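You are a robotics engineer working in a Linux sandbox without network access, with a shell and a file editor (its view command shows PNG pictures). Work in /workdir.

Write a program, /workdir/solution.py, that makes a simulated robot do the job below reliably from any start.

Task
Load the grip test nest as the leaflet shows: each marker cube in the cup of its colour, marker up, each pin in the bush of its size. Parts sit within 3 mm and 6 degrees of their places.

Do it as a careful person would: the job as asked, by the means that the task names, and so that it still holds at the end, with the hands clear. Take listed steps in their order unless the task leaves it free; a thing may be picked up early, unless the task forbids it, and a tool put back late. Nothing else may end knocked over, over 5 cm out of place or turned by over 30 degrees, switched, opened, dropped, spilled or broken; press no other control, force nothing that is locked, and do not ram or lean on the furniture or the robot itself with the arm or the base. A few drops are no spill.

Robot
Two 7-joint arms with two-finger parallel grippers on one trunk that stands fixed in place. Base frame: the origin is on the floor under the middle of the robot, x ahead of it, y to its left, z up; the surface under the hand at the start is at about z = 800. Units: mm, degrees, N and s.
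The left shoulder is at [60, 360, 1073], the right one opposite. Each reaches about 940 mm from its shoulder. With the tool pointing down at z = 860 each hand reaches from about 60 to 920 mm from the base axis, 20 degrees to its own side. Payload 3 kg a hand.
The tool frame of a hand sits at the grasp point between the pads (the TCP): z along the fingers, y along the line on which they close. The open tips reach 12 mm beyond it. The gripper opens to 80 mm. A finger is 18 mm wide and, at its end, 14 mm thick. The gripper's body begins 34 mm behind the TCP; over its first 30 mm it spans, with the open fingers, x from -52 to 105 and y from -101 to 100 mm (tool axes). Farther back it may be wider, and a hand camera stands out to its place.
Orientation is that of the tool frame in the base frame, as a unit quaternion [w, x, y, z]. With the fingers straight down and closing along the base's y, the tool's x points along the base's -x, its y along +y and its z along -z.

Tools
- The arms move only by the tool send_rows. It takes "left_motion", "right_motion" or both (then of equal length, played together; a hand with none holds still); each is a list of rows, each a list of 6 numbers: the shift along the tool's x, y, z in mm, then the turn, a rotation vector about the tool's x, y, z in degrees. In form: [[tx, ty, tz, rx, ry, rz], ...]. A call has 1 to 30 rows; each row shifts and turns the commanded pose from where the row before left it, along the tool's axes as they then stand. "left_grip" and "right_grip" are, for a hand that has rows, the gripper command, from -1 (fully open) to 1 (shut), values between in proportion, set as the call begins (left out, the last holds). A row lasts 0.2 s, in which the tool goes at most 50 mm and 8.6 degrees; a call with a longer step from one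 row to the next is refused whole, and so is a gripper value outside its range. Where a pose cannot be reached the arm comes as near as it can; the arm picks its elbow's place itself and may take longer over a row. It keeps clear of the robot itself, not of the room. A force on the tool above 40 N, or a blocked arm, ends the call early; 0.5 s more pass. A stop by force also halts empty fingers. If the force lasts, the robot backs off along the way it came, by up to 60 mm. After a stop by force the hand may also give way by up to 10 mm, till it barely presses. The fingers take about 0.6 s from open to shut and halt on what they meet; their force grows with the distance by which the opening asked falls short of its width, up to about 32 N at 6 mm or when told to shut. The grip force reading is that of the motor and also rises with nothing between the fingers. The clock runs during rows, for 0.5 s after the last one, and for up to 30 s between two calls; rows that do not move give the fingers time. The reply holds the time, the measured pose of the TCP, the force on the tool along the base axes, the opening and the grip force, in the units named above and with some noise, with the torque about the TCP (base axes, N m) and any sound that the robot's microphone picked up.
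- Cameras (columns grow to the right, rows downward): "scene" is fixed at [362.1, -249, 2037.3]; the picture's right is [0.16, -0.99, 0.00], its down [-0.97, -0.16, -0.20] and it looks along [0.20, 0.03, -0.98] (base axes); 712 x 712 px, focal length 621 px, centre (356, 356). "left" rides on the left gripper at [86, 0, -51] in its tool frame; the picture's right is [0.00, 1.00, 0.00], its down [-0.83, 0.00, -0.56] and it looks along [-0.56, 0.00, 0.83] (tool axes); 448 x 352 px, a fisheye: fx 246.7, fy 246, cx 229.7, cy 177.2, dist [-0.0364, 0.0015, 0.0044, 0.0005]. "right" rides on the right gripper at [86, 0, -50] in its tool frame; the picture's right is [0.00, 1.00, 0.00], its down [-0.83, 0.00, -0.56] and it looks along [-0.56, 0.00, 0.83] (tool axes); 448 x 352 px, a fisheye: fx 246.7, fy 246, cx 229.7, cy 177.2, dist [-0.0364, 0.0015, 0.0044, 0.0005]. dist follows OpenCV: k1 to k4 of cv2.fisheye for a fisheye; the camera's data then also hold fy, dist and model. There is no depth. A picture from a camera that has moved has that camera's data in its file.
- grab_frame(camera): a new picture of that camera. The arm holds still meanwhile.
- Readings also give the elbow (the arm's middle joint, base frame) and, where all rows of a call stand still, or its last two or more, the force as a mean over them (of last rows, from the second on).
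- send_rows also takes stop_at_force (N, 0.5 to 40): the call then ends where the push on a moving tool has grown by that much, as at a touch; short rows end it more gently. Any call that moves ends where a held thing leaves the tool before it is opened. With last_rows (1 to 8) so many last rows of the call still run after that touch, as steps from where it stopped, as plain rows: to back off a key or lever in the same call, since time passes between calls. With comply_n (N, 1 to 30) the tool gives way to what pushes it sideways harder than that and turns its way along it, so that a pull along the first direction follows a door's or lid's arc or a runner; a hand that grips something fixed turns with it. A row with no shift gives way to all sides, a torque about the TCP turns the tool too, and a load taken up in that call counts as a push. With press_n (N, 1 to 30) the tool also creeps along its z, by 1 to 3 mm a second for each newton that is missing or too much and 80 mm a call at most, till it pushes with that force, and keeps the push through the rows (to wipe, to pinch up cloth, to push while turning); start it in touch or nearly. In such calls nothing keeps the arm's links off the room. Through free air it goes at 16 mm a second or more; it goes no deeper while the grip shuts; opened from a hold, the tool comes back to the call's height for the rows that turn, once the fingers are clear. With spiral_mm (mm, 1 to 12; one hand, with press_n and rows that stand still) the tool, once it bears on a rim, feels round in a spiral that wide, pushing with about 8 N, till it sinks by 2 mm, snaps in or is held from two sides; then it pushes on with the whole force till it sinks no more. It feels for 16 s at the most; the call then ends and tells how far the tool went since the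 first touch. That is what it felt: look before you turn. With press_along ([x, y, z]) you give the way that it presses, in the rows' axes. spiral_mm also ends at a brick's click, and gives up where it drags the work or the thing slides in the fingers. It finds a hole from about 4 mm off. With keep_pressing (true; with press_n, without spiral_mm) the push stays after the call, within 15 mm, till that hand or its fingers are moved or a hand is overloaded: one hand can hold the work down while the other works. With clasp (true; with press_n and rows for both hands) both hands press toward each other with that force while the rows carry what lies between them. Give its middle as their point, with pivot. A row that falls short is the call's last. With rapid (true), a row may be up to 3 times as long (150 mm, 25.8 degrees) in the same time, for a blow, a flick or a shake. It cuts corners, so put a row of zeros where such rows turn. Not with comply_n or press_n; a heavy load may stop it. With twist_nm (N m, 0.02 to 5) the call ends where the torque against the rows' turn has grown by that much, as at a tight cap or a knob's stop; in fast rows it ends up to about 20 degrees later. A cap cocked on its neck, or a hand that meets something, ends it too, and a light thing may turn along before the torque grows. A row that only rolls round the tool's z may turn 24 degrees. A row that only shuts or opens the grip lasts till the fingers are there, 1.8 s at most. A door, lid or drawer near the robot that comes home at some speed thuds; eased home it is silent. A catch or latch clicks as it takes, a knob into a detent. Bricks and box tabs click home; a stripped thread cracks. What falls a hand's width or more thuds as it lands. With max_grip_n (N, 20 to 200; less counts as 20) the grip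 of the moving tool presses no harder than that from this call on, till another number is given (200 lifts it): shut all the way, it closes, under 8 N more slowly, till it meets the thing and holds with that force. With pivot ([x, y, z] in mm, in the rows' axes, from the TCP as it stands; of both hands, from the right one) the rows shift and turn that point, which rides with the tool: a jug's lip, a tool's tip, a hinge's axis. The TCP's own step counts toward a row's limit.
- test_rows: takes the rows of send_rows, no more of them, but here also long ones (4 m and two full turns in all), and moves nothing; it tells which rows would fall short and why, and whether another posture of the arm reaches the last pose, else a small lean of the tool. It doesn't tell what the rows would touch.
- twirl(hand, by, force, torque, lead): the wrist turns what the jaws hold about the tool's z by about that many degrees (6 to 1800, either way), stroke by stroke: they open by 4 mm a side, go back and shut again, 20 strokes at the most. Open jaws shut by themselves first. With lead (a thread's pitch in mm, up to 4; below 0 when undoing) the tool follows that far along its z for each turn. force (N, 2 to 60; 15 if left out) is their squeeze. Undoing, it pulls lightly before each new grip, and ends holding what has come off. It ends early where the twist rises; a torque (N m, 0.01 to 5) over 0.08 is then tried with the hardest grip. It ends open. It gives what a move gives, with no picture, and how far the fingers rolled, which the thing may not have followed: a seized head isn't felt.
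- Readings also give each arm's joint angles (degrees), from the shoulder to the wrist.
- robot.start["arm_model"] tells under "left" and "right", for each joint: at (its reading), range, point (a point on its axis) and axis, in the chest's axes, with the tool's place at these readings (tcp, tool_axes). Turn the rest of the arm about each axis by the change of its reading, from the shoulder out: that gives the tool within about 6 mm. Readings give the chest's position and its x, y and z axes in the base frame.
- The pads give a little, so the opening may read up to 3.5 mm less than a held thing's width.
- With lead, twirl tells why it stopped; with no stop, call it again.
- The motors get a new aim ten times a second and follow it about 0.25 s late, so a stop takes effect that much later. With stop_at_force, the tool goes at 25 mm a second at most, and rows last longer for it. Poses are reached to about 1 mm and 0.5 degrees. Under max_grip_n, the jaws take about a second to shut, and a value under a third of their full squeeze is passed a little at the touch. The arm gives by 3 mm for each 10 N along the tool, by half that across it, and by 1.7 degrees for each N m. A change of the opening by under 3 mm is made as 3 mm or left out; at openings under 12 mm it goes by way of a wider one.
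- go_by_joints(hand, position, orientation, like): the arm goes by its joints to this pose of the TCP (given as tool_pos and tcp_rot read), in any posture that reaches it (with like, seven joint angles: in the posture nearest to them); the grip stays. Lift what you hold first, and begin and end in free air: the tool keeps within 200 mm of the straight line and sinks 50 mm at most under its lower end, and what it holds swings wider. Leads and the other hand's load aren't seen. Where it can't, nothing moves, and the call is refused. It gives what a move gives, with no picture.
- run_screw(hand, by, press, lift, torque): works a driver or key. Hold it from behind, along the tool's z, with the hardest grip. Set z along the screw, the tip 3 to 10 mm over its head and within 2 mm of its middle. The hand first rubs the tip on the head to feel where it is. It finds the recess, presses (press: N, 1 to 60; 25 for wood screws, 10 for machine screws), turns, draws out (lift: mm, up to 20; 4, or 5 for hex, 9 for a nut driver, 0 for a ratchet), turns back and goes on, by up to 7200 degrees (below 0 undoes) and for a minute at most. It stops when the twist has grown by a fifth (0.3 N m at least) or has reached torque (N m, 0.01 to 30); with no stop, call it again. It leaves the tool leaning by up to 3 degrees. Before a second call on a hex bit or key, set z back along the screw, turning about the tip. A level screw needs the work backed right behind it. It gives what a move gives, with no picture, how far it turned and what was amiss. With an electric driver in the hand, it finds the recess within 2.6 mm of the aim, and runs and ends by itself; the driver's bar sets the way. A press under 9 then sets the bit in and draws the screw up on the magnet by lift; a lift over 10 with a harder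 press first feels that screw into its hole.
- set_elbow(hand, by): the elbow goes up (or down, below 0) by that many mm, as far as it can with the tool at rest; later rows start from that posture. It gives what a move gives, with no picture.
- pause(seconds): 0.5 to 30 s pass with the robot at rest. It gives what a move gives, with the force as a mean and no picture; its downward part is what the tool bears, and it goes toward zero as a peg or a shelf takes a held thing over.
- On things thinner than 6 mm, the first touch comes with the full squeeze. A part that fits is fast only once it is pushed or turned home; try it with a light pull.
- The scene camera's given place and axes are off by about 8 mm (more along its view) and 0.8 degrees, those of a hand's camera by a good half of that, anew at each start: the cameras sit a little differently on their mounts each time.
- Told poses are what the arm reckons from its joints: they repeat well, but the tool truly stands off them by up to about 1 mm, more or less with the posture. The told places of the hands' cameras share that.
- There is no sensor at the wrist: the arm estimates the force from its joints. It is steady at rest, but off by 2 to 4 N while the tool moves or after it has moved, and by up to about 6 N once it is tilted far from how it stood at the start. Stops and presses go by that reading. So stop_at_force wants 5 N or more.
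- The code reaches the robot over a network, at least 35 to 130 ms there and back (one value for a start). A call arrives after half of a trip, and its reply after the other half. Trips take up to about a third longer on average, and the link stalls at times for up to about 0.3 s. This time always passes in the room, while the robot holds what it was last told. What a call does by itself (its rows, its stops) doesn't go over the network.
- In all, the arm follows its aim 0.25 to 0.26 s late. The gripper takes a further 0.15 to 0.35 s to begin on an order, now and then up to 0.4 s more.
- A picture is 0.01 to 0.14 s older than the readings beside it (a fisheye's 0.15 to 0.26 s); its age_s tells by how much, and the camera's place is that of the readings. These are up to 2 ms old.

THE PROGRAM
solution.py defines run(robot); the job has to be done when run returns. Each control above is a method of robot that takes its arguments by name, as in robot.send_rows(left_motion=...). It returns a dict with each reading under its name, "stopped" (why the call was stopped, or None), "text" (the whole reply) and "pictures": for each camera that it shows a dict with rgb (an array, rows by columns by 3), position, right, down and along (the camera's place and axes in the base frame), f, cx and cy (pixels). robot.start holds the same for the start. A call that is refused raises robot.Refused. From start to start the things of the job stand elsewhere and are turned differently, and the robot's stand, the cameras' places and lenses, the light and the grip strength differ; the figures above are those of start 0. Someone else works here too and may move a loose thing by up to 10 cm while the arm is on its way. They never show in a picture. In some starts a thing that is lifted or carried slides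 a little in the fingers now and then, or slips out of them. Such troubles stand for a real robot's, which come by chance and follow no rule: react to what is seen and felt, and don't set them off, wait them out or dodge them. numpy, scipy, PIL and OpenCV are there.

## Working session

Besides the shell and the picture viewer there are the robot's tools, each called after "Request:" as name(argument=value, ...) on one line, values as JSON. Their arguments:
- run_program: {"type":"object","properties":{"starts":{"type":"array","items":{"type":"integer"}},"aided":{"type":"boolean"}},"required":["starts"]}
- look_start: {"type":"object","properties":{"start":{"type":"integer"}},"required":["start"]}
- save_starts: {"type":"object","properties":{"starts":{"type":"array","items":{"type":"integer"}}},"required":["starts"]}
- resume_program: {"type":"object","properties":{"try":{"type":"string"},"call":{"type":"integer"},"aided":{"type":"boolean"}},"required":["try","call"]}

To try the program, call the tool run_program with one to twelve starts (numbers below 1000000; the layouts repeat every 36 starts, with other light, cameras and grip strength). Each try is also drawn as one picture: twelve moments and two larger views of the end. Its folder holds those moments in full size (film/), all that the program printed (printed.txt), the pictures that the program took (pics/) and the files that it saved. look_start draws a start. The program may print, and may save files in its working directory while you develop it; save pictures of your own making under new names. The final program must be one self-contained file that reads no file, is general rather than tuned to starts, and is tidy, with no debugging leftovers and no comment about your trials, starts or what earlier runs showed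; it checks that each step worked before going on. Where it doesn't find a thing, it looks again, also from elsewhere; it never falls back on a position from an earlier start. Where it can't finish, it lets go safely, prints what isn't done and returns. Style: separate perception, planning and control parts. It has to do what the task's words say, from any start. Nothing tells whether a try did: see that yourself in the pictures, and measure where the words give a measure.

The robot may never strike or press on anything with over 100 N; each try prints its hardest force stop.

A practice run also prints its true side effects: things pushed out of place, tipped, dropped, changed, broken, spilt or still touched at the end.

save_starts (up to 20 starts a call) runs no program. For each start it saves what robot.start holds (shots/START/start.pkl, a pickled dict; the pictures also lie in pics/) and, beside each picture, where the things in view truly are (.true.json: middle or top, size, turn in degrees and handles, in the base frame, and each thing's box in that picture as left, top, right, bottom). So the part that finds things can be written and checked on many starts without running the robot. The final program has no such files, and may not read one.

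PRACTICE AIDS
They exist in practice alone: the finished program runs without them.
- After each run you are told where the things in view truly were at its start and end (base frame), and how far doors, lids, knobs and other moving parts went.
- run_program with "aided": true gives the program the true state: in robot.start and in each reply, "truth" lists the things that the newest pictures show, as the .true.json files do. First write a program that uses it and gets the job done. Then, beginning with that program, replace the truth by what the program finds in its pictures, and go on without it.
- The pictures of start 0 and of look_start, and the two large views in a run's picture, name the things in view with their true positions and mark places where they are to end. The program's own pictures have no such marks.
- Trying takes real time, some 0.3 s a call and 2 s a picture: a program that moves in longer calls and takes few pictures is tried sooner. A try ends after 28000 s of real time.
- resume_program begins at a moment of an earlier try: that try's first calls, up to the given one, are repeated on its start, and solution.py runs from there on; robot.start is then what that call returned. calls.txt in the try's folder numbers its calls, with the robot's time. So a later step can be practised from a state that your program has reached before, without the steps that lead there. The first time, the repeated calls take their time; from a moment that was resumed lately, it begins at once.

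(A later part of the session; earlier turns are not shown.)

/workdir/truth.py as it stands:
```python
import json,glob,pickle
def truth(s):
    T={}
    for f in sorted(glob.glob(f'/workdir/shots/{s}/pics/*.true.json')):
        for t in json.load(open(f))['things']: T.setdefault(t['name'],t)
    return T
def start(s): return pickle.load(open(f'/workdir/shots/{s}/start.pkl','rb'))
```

View /workdir/runs/032_start127/film.png

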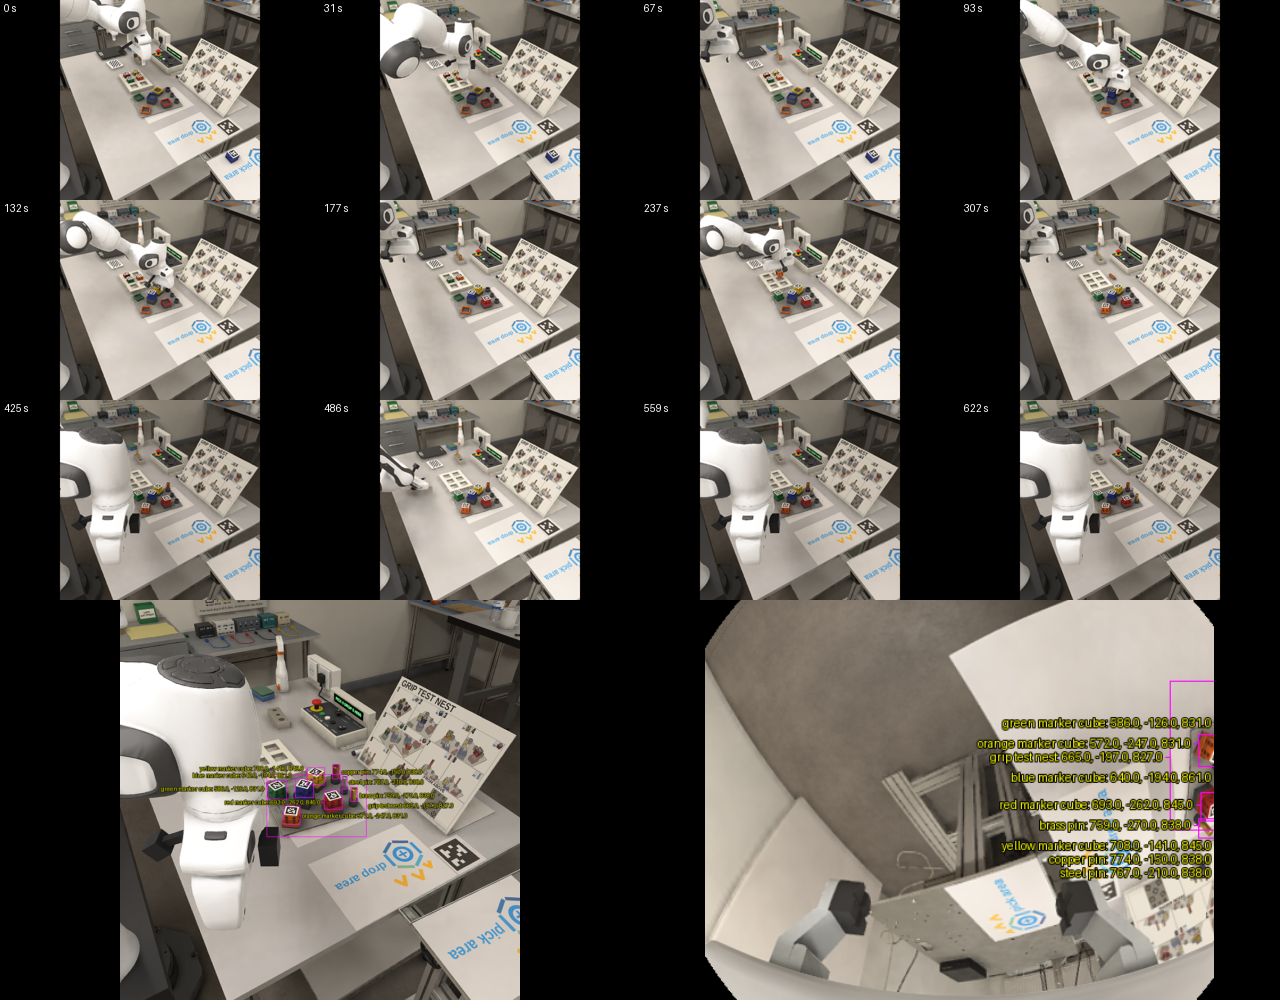

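Request:
run_program(starts=[129,130,132,133,134,137,138,139,140,141])

```text
start 129: the program ran to its end; ended at 556 s after 320 calls; force stops 0; side effects: none; picture: runs/033_start129/film.png
truly, at the start (base frame, mm): grip test nest middle [772.0, -313.0, 827.0], turned -88.0 degrees; blue marker cube middle [807.0, -795.0, 819.0], turned -93.0 degrees; green marker cube middle [732.0, -19.0, 827.0], turned -85.0 degrees; orange marker cube middle [797.0, -12.0, 827.0], turned -85.0 degrees; red marker cube middle [725.0, 47.0, 827.0], turned -86.0 degrees; yellow marker cube middle [791.0, 53.0, 827.0], turned -86.0 degrees; copper pin middle [762.0, 186.0, 836.0], turned -104.0 degrees; steel pin middle [772.0, 226.0, 836.0], turned -104.0 degrees; brass pin middle [782.0, 267.0, 836.0], turned -104.0 degrees; blank sheet middle [742.0, -328.0, 800.0], its own corners [[593.0, -223.0, 800.0], [593.0, -433.0, 800.0], [890.0, -433.0, 800.0], [890.0, -223.0, 800.0]], 100% lying open; chequered calibration board middle [655.0, 235.0, 807.0], turned -86.0 degrees; parts scale tare button middle [614.0, 385.0, 819.0], slid to -0.0 (shut 0.0, open 2.0); pin block middle [772.0, 226.0, 815.0], turned -104.0 degrees; cube rack middle [764.0, -16.0, 811.0], turned -85.0 degrees
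truly, at the end (base frame, mm): grip test nest middle [773.0, -313.0, 827.0], turned -88.0 degrees; blue marker cube middle [748.0, -313.0, 861.0], turned -43.0 degrees; green marker cube middle [685.0, -255.0, 831.0], turned -73.0 degrees; orange marker cube middle [688.0, -376.0, 831.0], turned -118.0 degrees; red marker cube middle [811.0, -373.0, 845.0], turned -88.0 degrees; yellow marker cube middle [807.0, -250.0, 845.0], turned -58.0 degrees; copper pin middle [874.0, -249.0, 838.0], turned -162.0 degrees; steel pin middle [876.0, -309.0, 838.0], turned -179.0 degrees; brass pin middle [878.0, -369.0, 838.0], turned -163.0 degrees
truly, parts that move: parts scale tare button slides from 0 (shut) to 2 (open) mm: -0 at the start, -0 to -0 on the way, -0 at the end; clamp wheel turns from 0 (shut) to 360 (open) degrees: 350 at the start, 350 to 350 on the way, 350 at the end; console power switch turns from -12 (shut) to 12 (open) degrees: 12 at the start, 12 to 12 on the way, 12 at the end; clear button slides from 0 (shut) to 3 (open) mm: -0 at the start, -0 to -0 on the way, -0 at the end; calibrate button slides from 0 (shut) to 3 (open) mm: -0 at the start, -0 to -0 on the way, -0 at the end; scan button slides from 0 (shut) to 3 (open) mm: -0 at the start, -0 to -0 on the way, -0 at the end; red stop button slides from 0 (shut) to 8 (open) mm: 0 at the start, 0 to 0 on the way, 0 at the end; camera dial turns from -45 (shut) to 45 (open) degrees: -45 at the start, -45 to -45 on the way, -45 at the end
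yellow: the fingers did not close on it squarely
All parts are in the nest.

start 130: the program ran to its end; ended at 475 s after 281 calls; force stops 0; side effects: none; picture: runs/033_start130/film.png
truly, at the start (base frame, mm): grip test nest middle [667.0, -365.0, 827.0], turned -95.0 degrees; blue marker cube middle [707.0, -845.0, 819.0], turned -93.0 degrees; green marker cube middle [646.0, -54.0, 827.0], turned -101.0 degrees; orange marker cube middle [711.0, -67.0, 827.0], turned -101.0 degrees; red marker cube middle [659.0, 11.0, 827.0], turned -102.0 degrees; yellow marker cube middle [723.0, -2.0, 827.0], turned -102.0 degrees; copper pin middle [756.0, 179.0, 836.0], turned -91.0 degrees; steel pin middle [757.0, 221.0, 836.0], turned -91.0 degrees; brass pin middle [758.0, 263.0, 836.0], turned -91.0 degrees; blank sheet middle [642.0, -378.0, 800.0], its own corners [[494.0, -273.0, 800.0], [493.0, -483.0, 800.0], [790.0, -483.0, 800.0], [790.0, -273.0, 800.0]], 100% lying open; chequered calibration board middle [555.0, 185.0, 807.0], turned -86.0 degrees; parts scale tare button middle [514.0, 335.0, 819.0], slid to -0.0 (shut 0.0, open 2.0); parts scale middle [600.0, 390.0, 809.0], turned -90.0 degrees; pin block middle [757.0, 221.0, 815.0], turned -91.0 degrees; sponge middle [790.0, 400.0, 816.0]; cube rack middle [678.0, -60.0, 811.0], turned -101.0 degrees
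truly, at the end (base frame, mm): grip test nest middle [665.0, -366.0, 827.0], turned -94.0 degrees; blue marker cube middle [639.0, -363.0, 861.0], turned -49.0 degrees; green marker cube middle [582.0, -299.0, 831.0], turned -79.0 degrees; orange marker cube middle [573.0, -419.0, 831.0], turned -124.0 degrees; red marker cube middle [695.0, -428.0, 845.0], turned -94.0 degrees; yellow marker cube middle [704.0, -307.0, 845.0], turned -64.0 degrees; copper pin middle [772.0, -314.0, 838.0], turned 131.0 degrees; steel pin middle [767.0, -374.0, 838.0], turned -123.0 degrees; brass pin middle [762.0, -434.0, 838.0], turned -168.0 degrees
truly, parts that move: parts scale tare button slides from 0 (shut) to 2 (open) mm: -0 at the start, -0 to -0 on the way, -0 at the end; console power switch turns from -12 (shut) to 12 (open) degrees: 12 at the start, 12 to 12 on the way, 12 at the end; clear button slides from 0 (shut) to 3 (open) mm: -0 at the start, -0 to -0 on the way, -0 at the end; calibrate button slides from 0 (shut) to 3 (open) mm: -0 at the start, -0 to -0 on the way, -0 at the end; scan button slides from 0 (shut) to 3 (open) mm: -0 at the start, -0 to -0 on the way, -0 at the end; red stop button slides from 0 (shut) to 8 (open) mm: 0 at the start, 0 to 0 on the way, 0 at the end; camera dial turns from -45 (shut) to 45 (open) degrees: -45 at the start, -45 to -45 on the way, -45 at the end
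green: it slipped out of the fingers
All parts are in the nest.

start 132: the program ran to its end; ended at 507 s after 290 calls; force stops 0; side effects: none; picture: runs/033_start132/film.png
truly, at the start (base frame, mm): grip test nest middle [651.0, -261.0, 827.0], turned -85.0 degrees; blue marker cube middle [707.0, -745.0, 819.0], turned -93.0 degrees; green marker cube middle [528.0, -14.0, 827.0], turned -63.0 degrees; orange marker cube middle [586.0, 16.0, 827.0], turned -63.0 degrees; red marker cube middle [497.0, 45.0, 827.0], turned -64.0 degrees; yellow marker cube middle [556.0, 75.0, 827.0], turned -64.0 degrees; copper pin middle [804.0, 294.0, 836.0], turned -67.0 degrees; steel pin middle [788.0, 333.0, 836.0], turned -67.0 degrees; brass pin middle [772.0, 371.0, 836.0], turned -67.0 degrees; blank sheet middle [642.0, -278.0, 800.0], its own corners [[493.0, -173.0, 800.0], [493.0, -383.0, 800.0], [790.0, -383.0, 800.0], [790.0, -173.0, 800.0]], 100% lying open; chequered calibration board middle [555.0, 285.0, 807.0], turned -86.0 degrees; cube rack middle [557.0, 1.0, 811.0], turned -63.0 degrees; pin block middle [788.0, 333.0, 815.0], turned -67.0 degrees; parts scale tare button middle [514.0, 435.0, 819.0], slid to -0.0 (shut 0.0, open 2.0); red stop button middle [885.0, 195.0, 870.0], slid to 0.0 (shut 0.0, open 8.0); scan button middle [878.0, 140.0, 852.0], slid to -0.0 (shut 0.0, open 3.0)
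truly, at the end (base frame, mm): grip test nest middle [652.0, -260.0, 827.0], turned -84.0 degrees; blue marker cube middle [627.0, -263.0, 861.0], turned -39.0 degrees; green marker cube middle [560.0, -209.0, 831.0], turned -69.0 degrees; orange marker cube middle [573.0, -330.0, 831.0], turned -114.0 degrees; red marker cube middle [694.0, -317.0, 845.0], turned -84.0 degrees; yellow marker cube middle [682.0, -196.0, 845.0], turned -54.0 degrees; copper pin middle [748.0, -190.0, 838.0], turned -12.0 degrees; steel pin middle [754.0, -250.0, 838.0], turned -113.0 degrees; brass pin middle [761.0, -309.0, 838.0], turned -145.0 degrees; parts scale tare button middle [514.0, 435.0, 819.0], slid to -0.0 (shut 0.0, open 2.0); parts scale middle [600.0, 490.0, 809.0], turned -90.0 degrees
truly, parts that move: parts scale tare button slides from 0 (shut) to 2 (open) mm: -0 at the start, -0 to -0 on the way, -0 at the end; red stop button slides from 0 (shut) to 8 (open) mm: 0 at the start, 0 to 0 on the way, 0 at the end; scan button slides from 0 (shut) to 3 (open) mm: -0 at the start, -0 to -0 on the way, -0 at the end; console power switch turns from -12 (shut) to 12 (open) degrees: 12 at the start, 12 to 12 on the way, 12 at the end; clear button slides from 0 (shut) to 3 (open) mm: -0 at the start, -0 to -0 on the way, -0 at the end; calibrate button slides from 0 (shut) to 3 (open) mm: -0 at the start, -0 to -0 on the way, -0 at the end; clamp wheel turns from 0 (shut) to 360 (open) degrees: 350 at the start, 350 to 350 on the way, 350 at the end; camera dial turns from -45 (shut) to 45 (open) degrees: -45 at the start, -45 to -45 on the way, -45 at the end
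copper: it slipped out of the fingers
All parts are in the nest.

start 133: the program ran to its end; ended at 431 s after 245 calls; force stops 0; side effects: none; picture: runs/033_start133/film.png
truly, at the start (base frame, mm): grip test nest middle [603.0, -403.0, 827.0], turned -111.0 degrees; blue marker cube middle [707.0, -895.0, 819.0], turned -93.0 degrees; green marker cube middle [607.0, -87.0, 827.0], turned -107.0 degrees; orange marker cube middle [670.0, -107.0, 827.0], turned -107.0 degrees; red marker cube middle [627.0, -24.0, 827.0], turned -108.0 degrees; yellow marker cube middle [690.0, -44.0, 827.0], turned -108.0 degrees; copper pin middle [770.0, 146.0, 836.0], turned -87.0 degrees; steel pin middle [768.0, 188.0, 836.0], turned -87.0 degrees; brass pin middle [765.0, 230.0, 836.0], turned -87.0 degrees; parts scale tare button middle [514.0, 285.0, 819.0], slid to -0.0 (shut 0.0, open 2.0); chequered calibration board middle [555.0, 135.0, 807.0], turned -86.0 degrees; blank sheet middle [642.0, -428.0, 800.0], its own corners [[493.0, -323.0, 800.0], [493.0, -533.0, 800.0], [790.0, -533.0, 800.0], [790.0, -323.0, 800.0]], 100% lying open; parts scale middle [600.0, 340.0, 809.0], turned -90.0 degrees; pin block middle [768.0, 188.0, 815.0], turned -87.0 degrees; cube rack middle [639.0, -97.0, 811.0], turned -107.0 degrees; sponge middle [790.0, 350.0, 816.0]
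truly, at the end (base frame, mm): grip test nest middle [603.0, -403.0, 827.0], turned -111.0 degrees; blue marker cube middle [580.0, -393.0, 861.0], turned -66.0 degrees; green marker cube middle [544.0, -315.0, 831.0], turned -96.0 degrees; orange marker cube middle [501.0, -428.0, 831.0], turned -141.0 degrees; red marker cube middle [613.0, -473.0, 845.0], turned -111.0 degrees; yellow marker cube middle [658.0, -359.0, 845.0], turned -81.0 degrees; copper pin middle [721.0, -384.0, 838.0], turned 39.0 degrees; steel pin middle [698.0, -440.0, 838.0], turned -5.0 degrees; brass pin middle [676.0, -496.0, 838.0], turned -157.0 degrees
truly, parts that move: parts scale tare button slides from 0 (shut) to 2 (open) mm: -0 at the start, -0 to -0 on the way, -0 at the end; console power switch turns from -12 (shut) to 12 (open) degrees: 12 at the start, 12 to 12 on the way, 12 at the end; clear button slides from 0 (shut) to 3 (open) mm: -0 at the start, -0 to -0 on the way, -0 at the end; red stop button slides from 0 (shut) to 8 (open) mm: 0 at the start, 0 to 0 on the way, 0 at the end; scan button slides from 0 (shut) to 3 (open) mm: -0 at the start, -0 to -0 on the way, -0 at the end; calibrate button slides from 0 (shut) to 3 (open) mm: -0 at the start, -0 to -0 on the way, -0 at the end; camera dial turns from -45 (shut) to 45 (open) degrees: -45 at the start, -45 to -45 on the way, -45 at the end
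All parts are in the nest.

start 134: the program ran to its end; ended at 459 s after 259 calls; force stops 0; side effects: none; picture: runs/033_start134/film.png
truly, at the start (base frame, mm): grip test nest middle [698.0, -257.0, 827.0], turned -108.0 degrees; blue marker cube middle [757.0, -695.0, 819.0], turned -93.0 degrees; green marker cube middle [596.0, 78.0, 827.0], turned -76.0 degrees; orange marker cube middle [660.0, 94.0, 827.0], turned -76.0 degrees; red marker cube middle [580.0, 142.0, 827.0], turned -77.0 degrees; yellow marker cube middle [644.0, 158.0, 827.0], turned -77.0 degrees; copper pin middle [816.0, 339.0, 836.0], turned -95.0 degrees; steel pin middle [819.0, 381.0, 836.0], turned -95.0 degrees; brass pin middle [823.0, 423.0, 836.0], turned -95.0 degrees; blank sheet middle [692.0, -228.0, 800.0], its own corners [[543.0, -123.0, 800.0], [543.0, -333.0, 800.0], [840.0, -333.0, 800.0], [840.0, -123.0, 800.0]], 100% lying open; parts scale tare button middle [564.0, 485.0, 819.0], slid to -0.0 (shut 0.0, open 2.0); cube rack middle [628.0, 86.0, 811.0], turned -76.0 degrees; nest leaflet middle [1005.0, -285.0, 933.0], turned -90.0 degrees; drop area sheet middle [687.0, -501.0, 800.0], its own corners [[538.0, -396.0, 800.0], [538.0, -606.0, 800.0], [835.0, -606.0, 800.0], [835.0, -396.0, 800.0]], 100% lying open; parts scale middle [650.0, 540.0, 809.0], turned -90.0 degrees; console power switch middle [932.0, 60.0, 853.0], turned to 12.0 degrees (shut -12.0, open 12.0)
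truly, at the end (base frame, mm): grip test nest middle [698.0, -256.0, 827.0], turned -108.0 degrees; blue marker cube middle [673.0, -249.0, 861.0], turned -63.0 degrees; green marker cube middle [633.0, -171.0, 831.0], turned -92.0 degrees; orange marker cube middle [597.0, -287.0, 831.0], turned -137.0 degrees; red marker cube middle [713.0, -324.0, 845.0], turned -108.0 degrees; yellow marker cube middle [749.0, -208.0, 845.0], turned -78.0 degrees; copper pin middle [813.0, -229.0, 838.0], turned -123.0 degrees; steel pin middle [795.0, -287.0, 838.0], turned 147.0 degrees; brass pin middle [777.0, -344.0, 838.0], turned 177.0 degrees
truly, parts that move: parts scale tare button slides from 0 (shut) to 2 (open) mm: -0 at the start, -0 to -0 on the way, -0 at the end; console power switch turns from -12 (shut) to 12 (open) degrees: 12 at the start, 12 to 12 on the way, 12 at the end; clamp wheel turns from 0 (shut) to 360 (open) degrees: 350 at the start, 350 to 350 on the way, 350 at the end; calibrate button slides from 0 (shut) to 3 (open) mm: -0 at the start, -0 to -0 on the way, -0 at the end; scan button slides from 0 (shut) to 3 (open) mm: -0 at the start, -0 to -0 on the way, -0 at the end; clear button slides from 0 (shut) to 3 (open) mm: -0 at the start, -0 to -0 on the way, -0 at the end; red stop button slides from 0 (shut) to 8 (open) mm: 0 at the start, 0 to 0 on the way, 0 at the end; camera dial turns from -45 (shut) to 45 (open) degrees: -45 at the start, -45 to -45 on the way, -45 at the end
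All parts are in the nest.

start 137: the program ran to its end; ended at 664 s after 366 calls; force stops 0; side effects: none; picture: runs/033_start137/film.png
truly, at the start (base frame, mm): grip test nest middle [739.0, -289.0, 827.0], turned -116.0 degrees; blue marker cube middle [807.0, -795.0, 819.0], turned -93.0 degrees; green marker cube middle [635.0, 3.0, 827.0], turned -63.0 degrees; orange marker cube middle [693.0, 33.0, 827.0], turned -63.0 degrees; red marker cube middle [605.0, 62.0, 827.0], turned -64.0 degrees; yellow marker cube middle [663.0, 92.0, 827.0], turned -64.0 degrees; copper pin middle [825.0, 203.0, 836.0], turned -109.0 degrees; steel pin middle [839.0, 243.0, 836.0], turned -109.0 degrees; brass pin middle [852.0, 283.0, 836.0], turned -109.0 degrees; blank sheet middle [742.0, -328.0, 800.0], its own corners [[593.0, -223.0, 800.0], [593.0, -433.0, 800.0], [890.0, -433.0, 800.0], [890.0, -223.0, 800.0]], 100% lying open; cube rack middle [664.0, 18.0, 811.0], turned -63.0 degrees
truly, at the end (base frame, mm): grip test nest middle [738.0, -287.0, 827.0], turned -116.0 degrees; blue marker cube middle [714.0, -277.0, 861.0], turned -71.0 degrees; green marker cube middle [687.0, -195.0, 831.0], turned -101.0 degrees; orange marker cube middle [633.0, -304.0, 831.0], turned -146.0 degrees; red marker cube middle [741.0, -358.0, 845.0], turned -116.0 degrees; yellow marker cube middle [796.0, -248.0, 845.0], turned -86.0 degrees; copper pin middle [856.0, -278.0, 838.0], turned -116.0 degrees; steel pin middle [829.0, -333.0, 838.0], turned 26.0 degrees; brass pin middle [803.0, -387.0, 838.0], turned -162.0 degrees
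truly, parts that move: console power switch turns from -12 (shut) to 12 (open) degrees: 12 at the start, 12 to 12 on the way, 12 at the end; clear button slides from 0 (shut) to 3 (open) mm: -0 at the start, -0 to -0 on the way, -0 at the end; parts scale tare button slides from 0 (shut) to 2 (open) mm: -0 at the start, -0 to -0 on the way, -0 at the end; scan button slides from 0 (shut) to 3 (open) mm: -0 at the start, -0 to -0 on the way, -0 at the end; red stop button slides from 0 (shut) to 8 (open) mm: 0 at the start, 0 to 0 on the way, 0 at the end; calibrate button slides from 0 (shut) to 3 (open) mm: -0 at the start, -0 to -0 on the way, -0 at the end; camera dial turns from -45 (shut) to 45 (open) degrees: -45 at the start, -45 to -45 on the way, -45 at the end
orange: it slipped out of the fingers
steel: it slipped out of the fingers
steel: it slipped out of the fingers
All parts are in the nest.

start 138: the program ran to its end; ended at 493 s after 283 calls; force stops 0; side effects: none; picture: runs/033_start138/film.png
truly, at the start (base frame, mm): grip test nest middle [778.0, -338.0, 827.0], turned -105.0 degrees; blue marker cube middle [857.0, -795.0, 819.0], turned -93.0 degrees; green marker cube middle [692.0, 11.0, 827.0], turned -97.0 degrees; orange marker cube middle [757.0, 3.0, 827.0], turned -97.0 degrees; red marker cube middle [700.0, 77.0, 827.0], turned -98.0 degrees; yellow marker cube middle [765.0, 69.0, 827.0], turned -98.0 degrees; copper pin middle [828.0, 221.0, 836.0], turned -104.0 degrees; steel pin middle [838.0, 262.0, 836.0], turned -104.0 degrees; brass pin middle [848.0, 303.0, 836.0], turned -104.0 degrees; chequered calibration board middle [705.0, 235.0, 807.0], turned -86.0 degrees; parts scale tare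 button middle [664.0, 385.0, 819.0], slid to -0.0 (shut 0.0, open 2.0); blank sheet middle [792.0, -328.0, 800.0], its own corners [[643.0, -223.0, 800.0], [643.0, -433.0, 800.0], [940.0, -433.0, 800.0], [940.0, -223.0, 800.0]], 100% lying open; cube rack middle [724.0, 7.0, 811.0], turned -97.0 degrees; pin block middle [838.0, 262.0, 815.0], turned -104.0 degrees; parts scale middle [750.0, 440.0, 809.0], turned -90.0 degrees
truly, at the end (base frame, mm): grip test nest middle [778.0, -337.0, 827.0], turned -105.0 degrees; blue marker cube middle [753.0, -329.0, 861.0], turned -60.0 degrees; green marker cube middle [710.0, -255.0, 831.0], turned -90.0 degrees; orange marker cube middle [679.0, -373.0, 831.0], turned -135.0 degrees; red marker cube middle [797.0, -404.0, 845.0], turned -105.0 degrees; yellow marker cube middle [827.0, -286.0, 845.0], turned -74.0 degrees; copper pin middle [892.0, -304.0, 838.0], turned -14.0 degrees; steel pin middle [876.0, -362.0, 838.0], turned -179.0 degrees; brass pin middle [861.0, -420.0, 838.0], turned -164.0 degrees
truly, parts that move: parts scale tare button slides from 0 (shut) to 2 (open) mm: -0 at the start, -0 to -0 on the way, -0 at the end; clamp wheel turns from 0 (shut) to 360 (open) degrees: 350 at the start, 350 to 350 on the way, 350 at the end; console power switch turns from -12 (shut) to 12 (open) degrees: 12 at the start, 12 to 12 on the way, 12 at the end; scan button slides from 0 (shut) to 3 (open) mm: -0 at the start, -0 to -0 on the way, -0 at the end; red stop button slides from 0 (shut) to 8 (open) mm: 0 at the start, 0 to 0 on the way, 0 at the end; calibrate button slides from 0 (shut) to 3 (open) mm: -0 at the start, -0 to -0 on the way, -0 at the end; clear button slides from 0 (shut) to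 3 (open) mm: -0 at the start, -0 to -0 on the way, -0 at the end
All parts are in the nest.

start 139: the program ran to its end; ended at 549 s after 305 calls; force stops 0; side effects: none; picture: runs/033_start139/film.png
truly, at the start (base frame, mm): grip test nest middle [655.0, -427.0, 827.0], turned -90.0 degrees; blue marker cube middle [757.0, -895.0, 819.0], turned -93.0 degrees; green marker cube middle [522.0, -92.0, 827.0], turned -124.0 degrees; orange marker cube middle [577.0, -128.0, 827.0], turned -124.0 degrees; red marker cube middle [559.0, -37.0, 827.0], turned -125.0 degrees; yellow marker cube middle [614.0, -73.0, 827.0], turned -125.0 degrees; copper pin middle [760.0, 121.0, 836.0], turned -92.0 degrees; steel pin middle [762.0, 163.0, 836.0], turned -92.0 degrees; brass pin middle [763.0, 205.0, 836.0], turned -92.0 degrees; chequered calibration board middle [605.0, 135.0, 807.0], turned -86.0 degrees; parts scale tare button middle [564.0, 285.0, 819.0], slid to -0.0 (shut 0.0, open 2.0); pin block middle [762.0, 163.0, 815.0], turned -92.0 degrees; blank sheet middle [692.0, -428.0, 800.0], its own corners [[544.0, -323.0, 800.0], [544.0, -533.0, 800.0], [841.0, -533.0, 800.0], [841.0, -323.0, 800.0]], 100% lying open; cube rack middle [550.0, -110.0, 811.0], turned -124.0 degrees; parts scale middle [650.0, 340.0, 809.0], turned -90.0 degrees; red stop button middle [935.0, 45.0, 870.0], slid to 0.0 (shut 0.0, open 8.0)
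truly, at the end (base frame, mm): grip test nest middle [655.0, -427.0, 827.0], turned -90.0 degrees; blue marker cube middle [629.0, -426.0, 861.0], turned -45.0 degrees; green marker cube middle [569.0, -366.0, 831.0], turned -75.0 degrees; orange marker cube middle [568.0, -488.0, 831.0], turned -120.0 degrees; red marker cube middle [690.0, -487.0, 845.0], turned -90.0 degrees; yellow marker cube middle [690.0, -366.0, 845.0], turned -60.0 degrees; copper pin middle [757.0, -366.0, 838.0], turned -165.0 degrees; steel pin middle [757.0, -426.0, 838.0], turned 120.0 degrees; brass pin middle [757.0, -487.0, 838.0], turned 179.0 degrees
truly, parts that move: parts scale tare button slides from 0 (shut) to 2 (open) mm: -0 at the start, -0 to -0 on the way, -0 at the end; red stop button slides from 0 (shut) to 8 (open) mm: 0 at the start, 0 to 0 on the way, 0 at the end; console power switch turns from -12 (shut) to 12 (open) degrees: 12 at the start, 12 to 12 on the way, 12 at the end; clear button slides from 0 (shut) to 3 (open) mm: -0 at the start, -0 to -0 on the way, -0 at the end; scan button slides from 0 (shut) to 3 (open) mm: -0 at the start, -0 to -0 on the way, -0 at the end; calibrate button slides from 0 (shut) to 3 (open) mm: -0 at the start, -0 to -0 on the way, -0 at the end
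red: it slipped out of the fingers
All parts are in the nest.

start 140: the program ran to its end; ended at 492 s after 285 calls; force stops 0; side effects: none; picture: runs/033_start140/film.png
truly, at the start (base frame, mm): grip test nest middle [601.0, -349.0, 827.0], turned -101.0 degrees; blue marker cube middle [707.0, -845.0, 819.0], turned -93.0 degrees; green marker cube middle [557.0, -77.0, 827.0], turned -72.0 degrees; orange marker cube middle [619.0, -56.0, 827.0], turned -72.0 degrees; red marker cube middle [536.0, -14.0, 827.0], turned -73.0 degrees; yellow marker cube middle [599.0, 7.0, 827.0], turned -73.0 degrees; copper pin middle [784.0, 118.0, 836.0], turned -85.0 degrees; steel pin middle [780.0, 160.0, 836.0], turned -85.0 degrees; brass pin middle [777.0, 201.0, 836.0], turned -85.0 degrees; blank sheet middle [642.0, -378.0, 800.0], its own corners [[493.0, -273.0, 800.0], [493.0, -483.0, 800.0], [790.0, -483.0, 800.0], [790.0, -273.0, 800.0]], 100% lying open; chequered calibration board middle [555.0, 185.0, 807.0], turned -86.0 degrees; parts scale tare button middle [514.0, 335.0, 819.0], slid to -0.0 (shut 0.0, open 2.0); cube rack middle [588.0, -66.0, 811.0], turned -72.0 degrees; pin block middle [780.0, 160.0, 815.0], turned -85.0 degrees; parts scale middle [600.0, 390.0, 809.0], turned -90.0 degrees; nest leaflet middle [955.0, -435.0, 933.0], turned -90.0 degrees
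truly, at the end (base frame, mm): grip test nest middle [600.0, -350.0, 827.0], turned -99.0 degrees; blue marker cube middle [575.0, -346.0, 861.0], turned -55.0 degrees; green marker cube middle [524.0, -275.0, 831.0], turned -85.0 degrees; orange marker cube middle [505.0, -395.0, 831.0], turned -129.0 degrees; red marker cube middle [624.0, -415.0, 845.0], turned -99.0 degrees; yellow marker cube middle [645.0, -295.0, 845.0], turned -69.0 degrees; copper pin middle [711.0, -307.0, 838.0], turned -10.0 degrees; steel pin middle [701.0, -367.0, 838.0], turned 7.0 degrees; brass pin middle [691.0, -426.0, 838.0], turned -174.0 degrees
truly, parts that move: parts scale tare button slides from 0 (shut) to 2 (open) mm: -0 at the start, -0 to -0 on the way, -0 at the end; console power switch turns from -12 (shut) to 12 (open) degrees: 12 at the start, 12 to 12 on the way, 12 at the end; clear button slides from 0 (shut) to 3 (open) mm: -0 at the start, -0 to -0 on the way, -0 at the end; calibrate button slides from 0 (shut) to 3 (open) mm: -0 at the start, -0 to -0 on the way, -0 at the end; scan button slides from 0 (shut) to 3 (open) mm: -0 at the start, -0 to -0 on the way, -0 at the end; red stop button slides from 0 (shut) to 8 (open) mm: 0 at the start, 0 to 0 on the way, 0 at the end; camera dial turns from -45 (shut) to 45 (open) degrees: -45 at the start, -45 to -45 on the way, -45 at the end
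orange: it slipped out of the fingers
orange: it slipped out of the fingers
All parts are in the nest.

start 141: the program ran to its end; ended at 444 s after 250 calls; force stops 0; side effects: none; picture: runs/033_start141/film.png
truly, at the start (base frame, mm): grip test nest middle [651.0, -298.0, 827.0], turned -73.0 degrees; blue marker cube middle [707.0, -745.0, 819.0], turned -93.0 degrees; green marker cube middle [663.0, -33.0, 827.0], turned -91.0 degrees; orange marker cube middle [729.0, -34.0, 827.0], turned -91.0 degrees; red marker cube middle [664.0, 33.0, 827.0], turned -92.0 degrees; yellow marker cube middle [730.0, 32.0, 827.0], turned -92.0 degrees; copper pin middle [765.0, 237.0, 836.0], turned -57.0 degrees; steel pin middle [742.0, 273.0, 836.0], turned -57.0 degrees; brass pin middle [719.0, 308.0, 836.0], turned -57.0 degrees; chequered calibration board middle [555.0, 285.0, 807.0], turned -86.0 degrees; parts scale tare button middle [514.0, 435.0, 819.0], slid to -0.0 (shut 0.0, open 2.0); pin block middle [742.0, 273.0, 815.0], turned -57.0 degrees; parts scale middle [600.0, 490.0, 809.0], turned -90.0 degrees; blank sheet middle [642.0, -278.0, 800.0], its own corners [[493.0, -173.0, 800.0], [493.0, -383.0, 800.0], [790.0, -383.0, 800.0], [790.0, -173.0, 800.0]], 100% lying open; cube rack middle [696.0, -34.0, 811.0], turned -91.0 degrees; red stop button middle [885.0, 195.0, 870.0], slid to 0.0 (shut 0.0, open 8.0)
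truly, at the end (base frame, mm): grip test nest middle [654.0, -295.0, 827.0], turned -72.0 degrees; blue marker cube middle [630.0, -303.0, 861.0], turned -27.0 degrees; green marker cube middle [551.0, -263.0, 831.0], turned -57.0 degrees; orange marker cube middle [589.0, -379.0, 831.0], turned -102.0 degrees; red marker cube middle [706.0, -342.0, 845.0], turned -72.0 degrees; yellow marker cube middle [669.0, -227.0, 845.0], turned -42.0 degrees; copper pin middle [732.0, -206.0, 838.0], turned -13.0 degrees; steel pin middle [751.0, -264.0, 838.0], turned -103.0 degrees; brass pin middle [770.0, -321.0, 838.0], turned -118.0 degrees; parts scale tare button middle [514.0, 435.0, 819.0], slid to -0.0 (shut 0.0, open 2.0); parts scale middle [600.0, 490.0, 809.0], turned -90.0 degrees
truly, parts that move: parts scale tare button slides from 0 (shut) to 2 (open) mm: -0 at the start, -0 to -0 on the way, -0 at the end; red stop button slides from 0 (shut) to 8 (open) mm: 0 at the start, 0 to 0 on the way, 0 at the end; console power switch turns from -12 (shut) to 12 (open) degrees: 12 at the start, 12 to 12 on the way, 12 at the end; clear button slides from 0 (shut) to 3 (open) mm: -0 at the start, -0 to -0 on the way, -0 at the end; calibrate button slides from 0 (shut) to 3 (open) mm: -0 at the start, -0 to -0 on the way, -0 at the end; scan button slides from 0 (shut) to 3 (open) mm: -0 at the start, -0 to -0 on the way, -0 at the end; camera dial turns from -45 (shut) to 45 (open) degrees: -45 at the start, -45 to -45 on the way, -45 at the end
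All parts are in the nest.
```

```bash
cd /workdir/dev; cat truth.py | head -30; ls ../runs/033_start129; timeout 100 python summary.py 033 | cut -c1-220
```

```text
calls.txt
film
film.png
log.txt
pics
printed.txt
rec.pkl
solution.py
033_start129 maxF 4 press 0 spirals 0 nest [] | scene d {'nest': [2.0, 0.0, 0.0], 'rack': [-0.0, -0.0, 0.0], 'pin b': [-0.0, -1.0, -0.0]}
033_start130 maxF 9 press 2 spirals 0 nest ['#190 [-2.5 -2.2 -0.4]'] | scene d {'nest': [-2.0, -0.0, 0.0], 'rack': [-0.0, -0.0, 0.0], 'pin b': [-0.0, 1.0, 0.0]}
033_start132 maxF 10 press 1 spirals 0 nest [] | scene d {'nest': [1.0, 0.0, 1.0], 'rack': [-0.0, -0.0, 0.0], 'pin b': [1.0, 1.0, 0.0]}
033_start133 maxF 3 press 0 spirals 0 nest [] | scene d {'nest': [0.0, 0.0, -0.0], 'rack': [0.0, -0.0, 0.0], 'pin b': [-0.0, 1.0, -0.0]}
       held steel [-3.88 -0.75 19.15] d [-6.07 -0.27 4.98 -0.59 -0. 0.37] m0.78 n30 0.9s
       held steel [ 0.5 -0.6 16.46] d [ 4.38 0.15 -2.69 -0.07 0. 0.04] m0.73 n29 0.7s
       held steel [-4.01 -0.9 19.28] d [-4.51 -0.3 2.82 -0.24 -0. 0.15] m0.78 n29 0.7s
033_start134 maxF 4 press 0 spirals 0 nest [] | scene d {'nest': [-0.0, 2.0, 0.0], 'rack': [-0.0, 0.0, 0.0], 'pin b': [1.0, -0.0, 0.0]}
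033_start137 maxF 5 press 0 spirals 0 nest [] | scene d {'nest': [-1.0, 2.0, -0.0], 'rack': [-0.0, -0.0, 0.0], 'pin b': [-0.0, 0.0, 0.0]}
033_start138 maxF 5 press 0 spirals 0 nest [] | scene d {'nest': [0.0, 1.0, 0.0], 'rack': [-0.0, -1.0, 0.0], 'pin b': [-1.0, -2.0, -1.0]}
033_start139 maxF 4 press 0 spirals 0 nest [] | scene d {'nest': [0.0, 1.0, 0.0], 'rack': [0.0, -0.0, 0.0], 'pin b': [1.0, 2.0, -0.0]}
033_start140 maxF 11 press 1 spirals 0 nest [] | scene d {'nest': [-2.0, -0.0, 1.0], 'rack': [-0.0, -0.0, 0.0], 'pin b': [0.0, 0.0, -0.0]}
       held copper [ 4.56 -0.08 14.4 ] d [ 4.4 -0.08 -2.76 -0.02 -0. 0.01] m0.56 n25 1.0s
       held steel [ 5.45 -0.57 13.77] d [ 5.85 -0.57 -3.57 0.14 0. -0.09] m0.43 n20 0.5s
       held steel [ 0.37 -0.71 16.95] d [-5.08 -0.13 3.18 0.33 0. -0.21] m0.78 n29 0.5s
       held steel [-1.07 -0.23 22.9 ] d [-1.44 0.48 5.95 -0.19 -2.69 0.23] m0.78 n32 0.5s
       held steel [-1.05 -0.76 19.2 ] d [ 0.02 -0.53 -3.7 -0.66 0. 0.37] m0.79 n31 0.5s
033_start141 maxF 10 press 2 spirals 0 nest [] | scene d {'nest': [3.0, 3.0, 1.0], 'rack': [-0.0, -0.0, 0.0], 'pin b': [1.0, 0.0, 0.0]}cat: truth.py: No such file or directory
```

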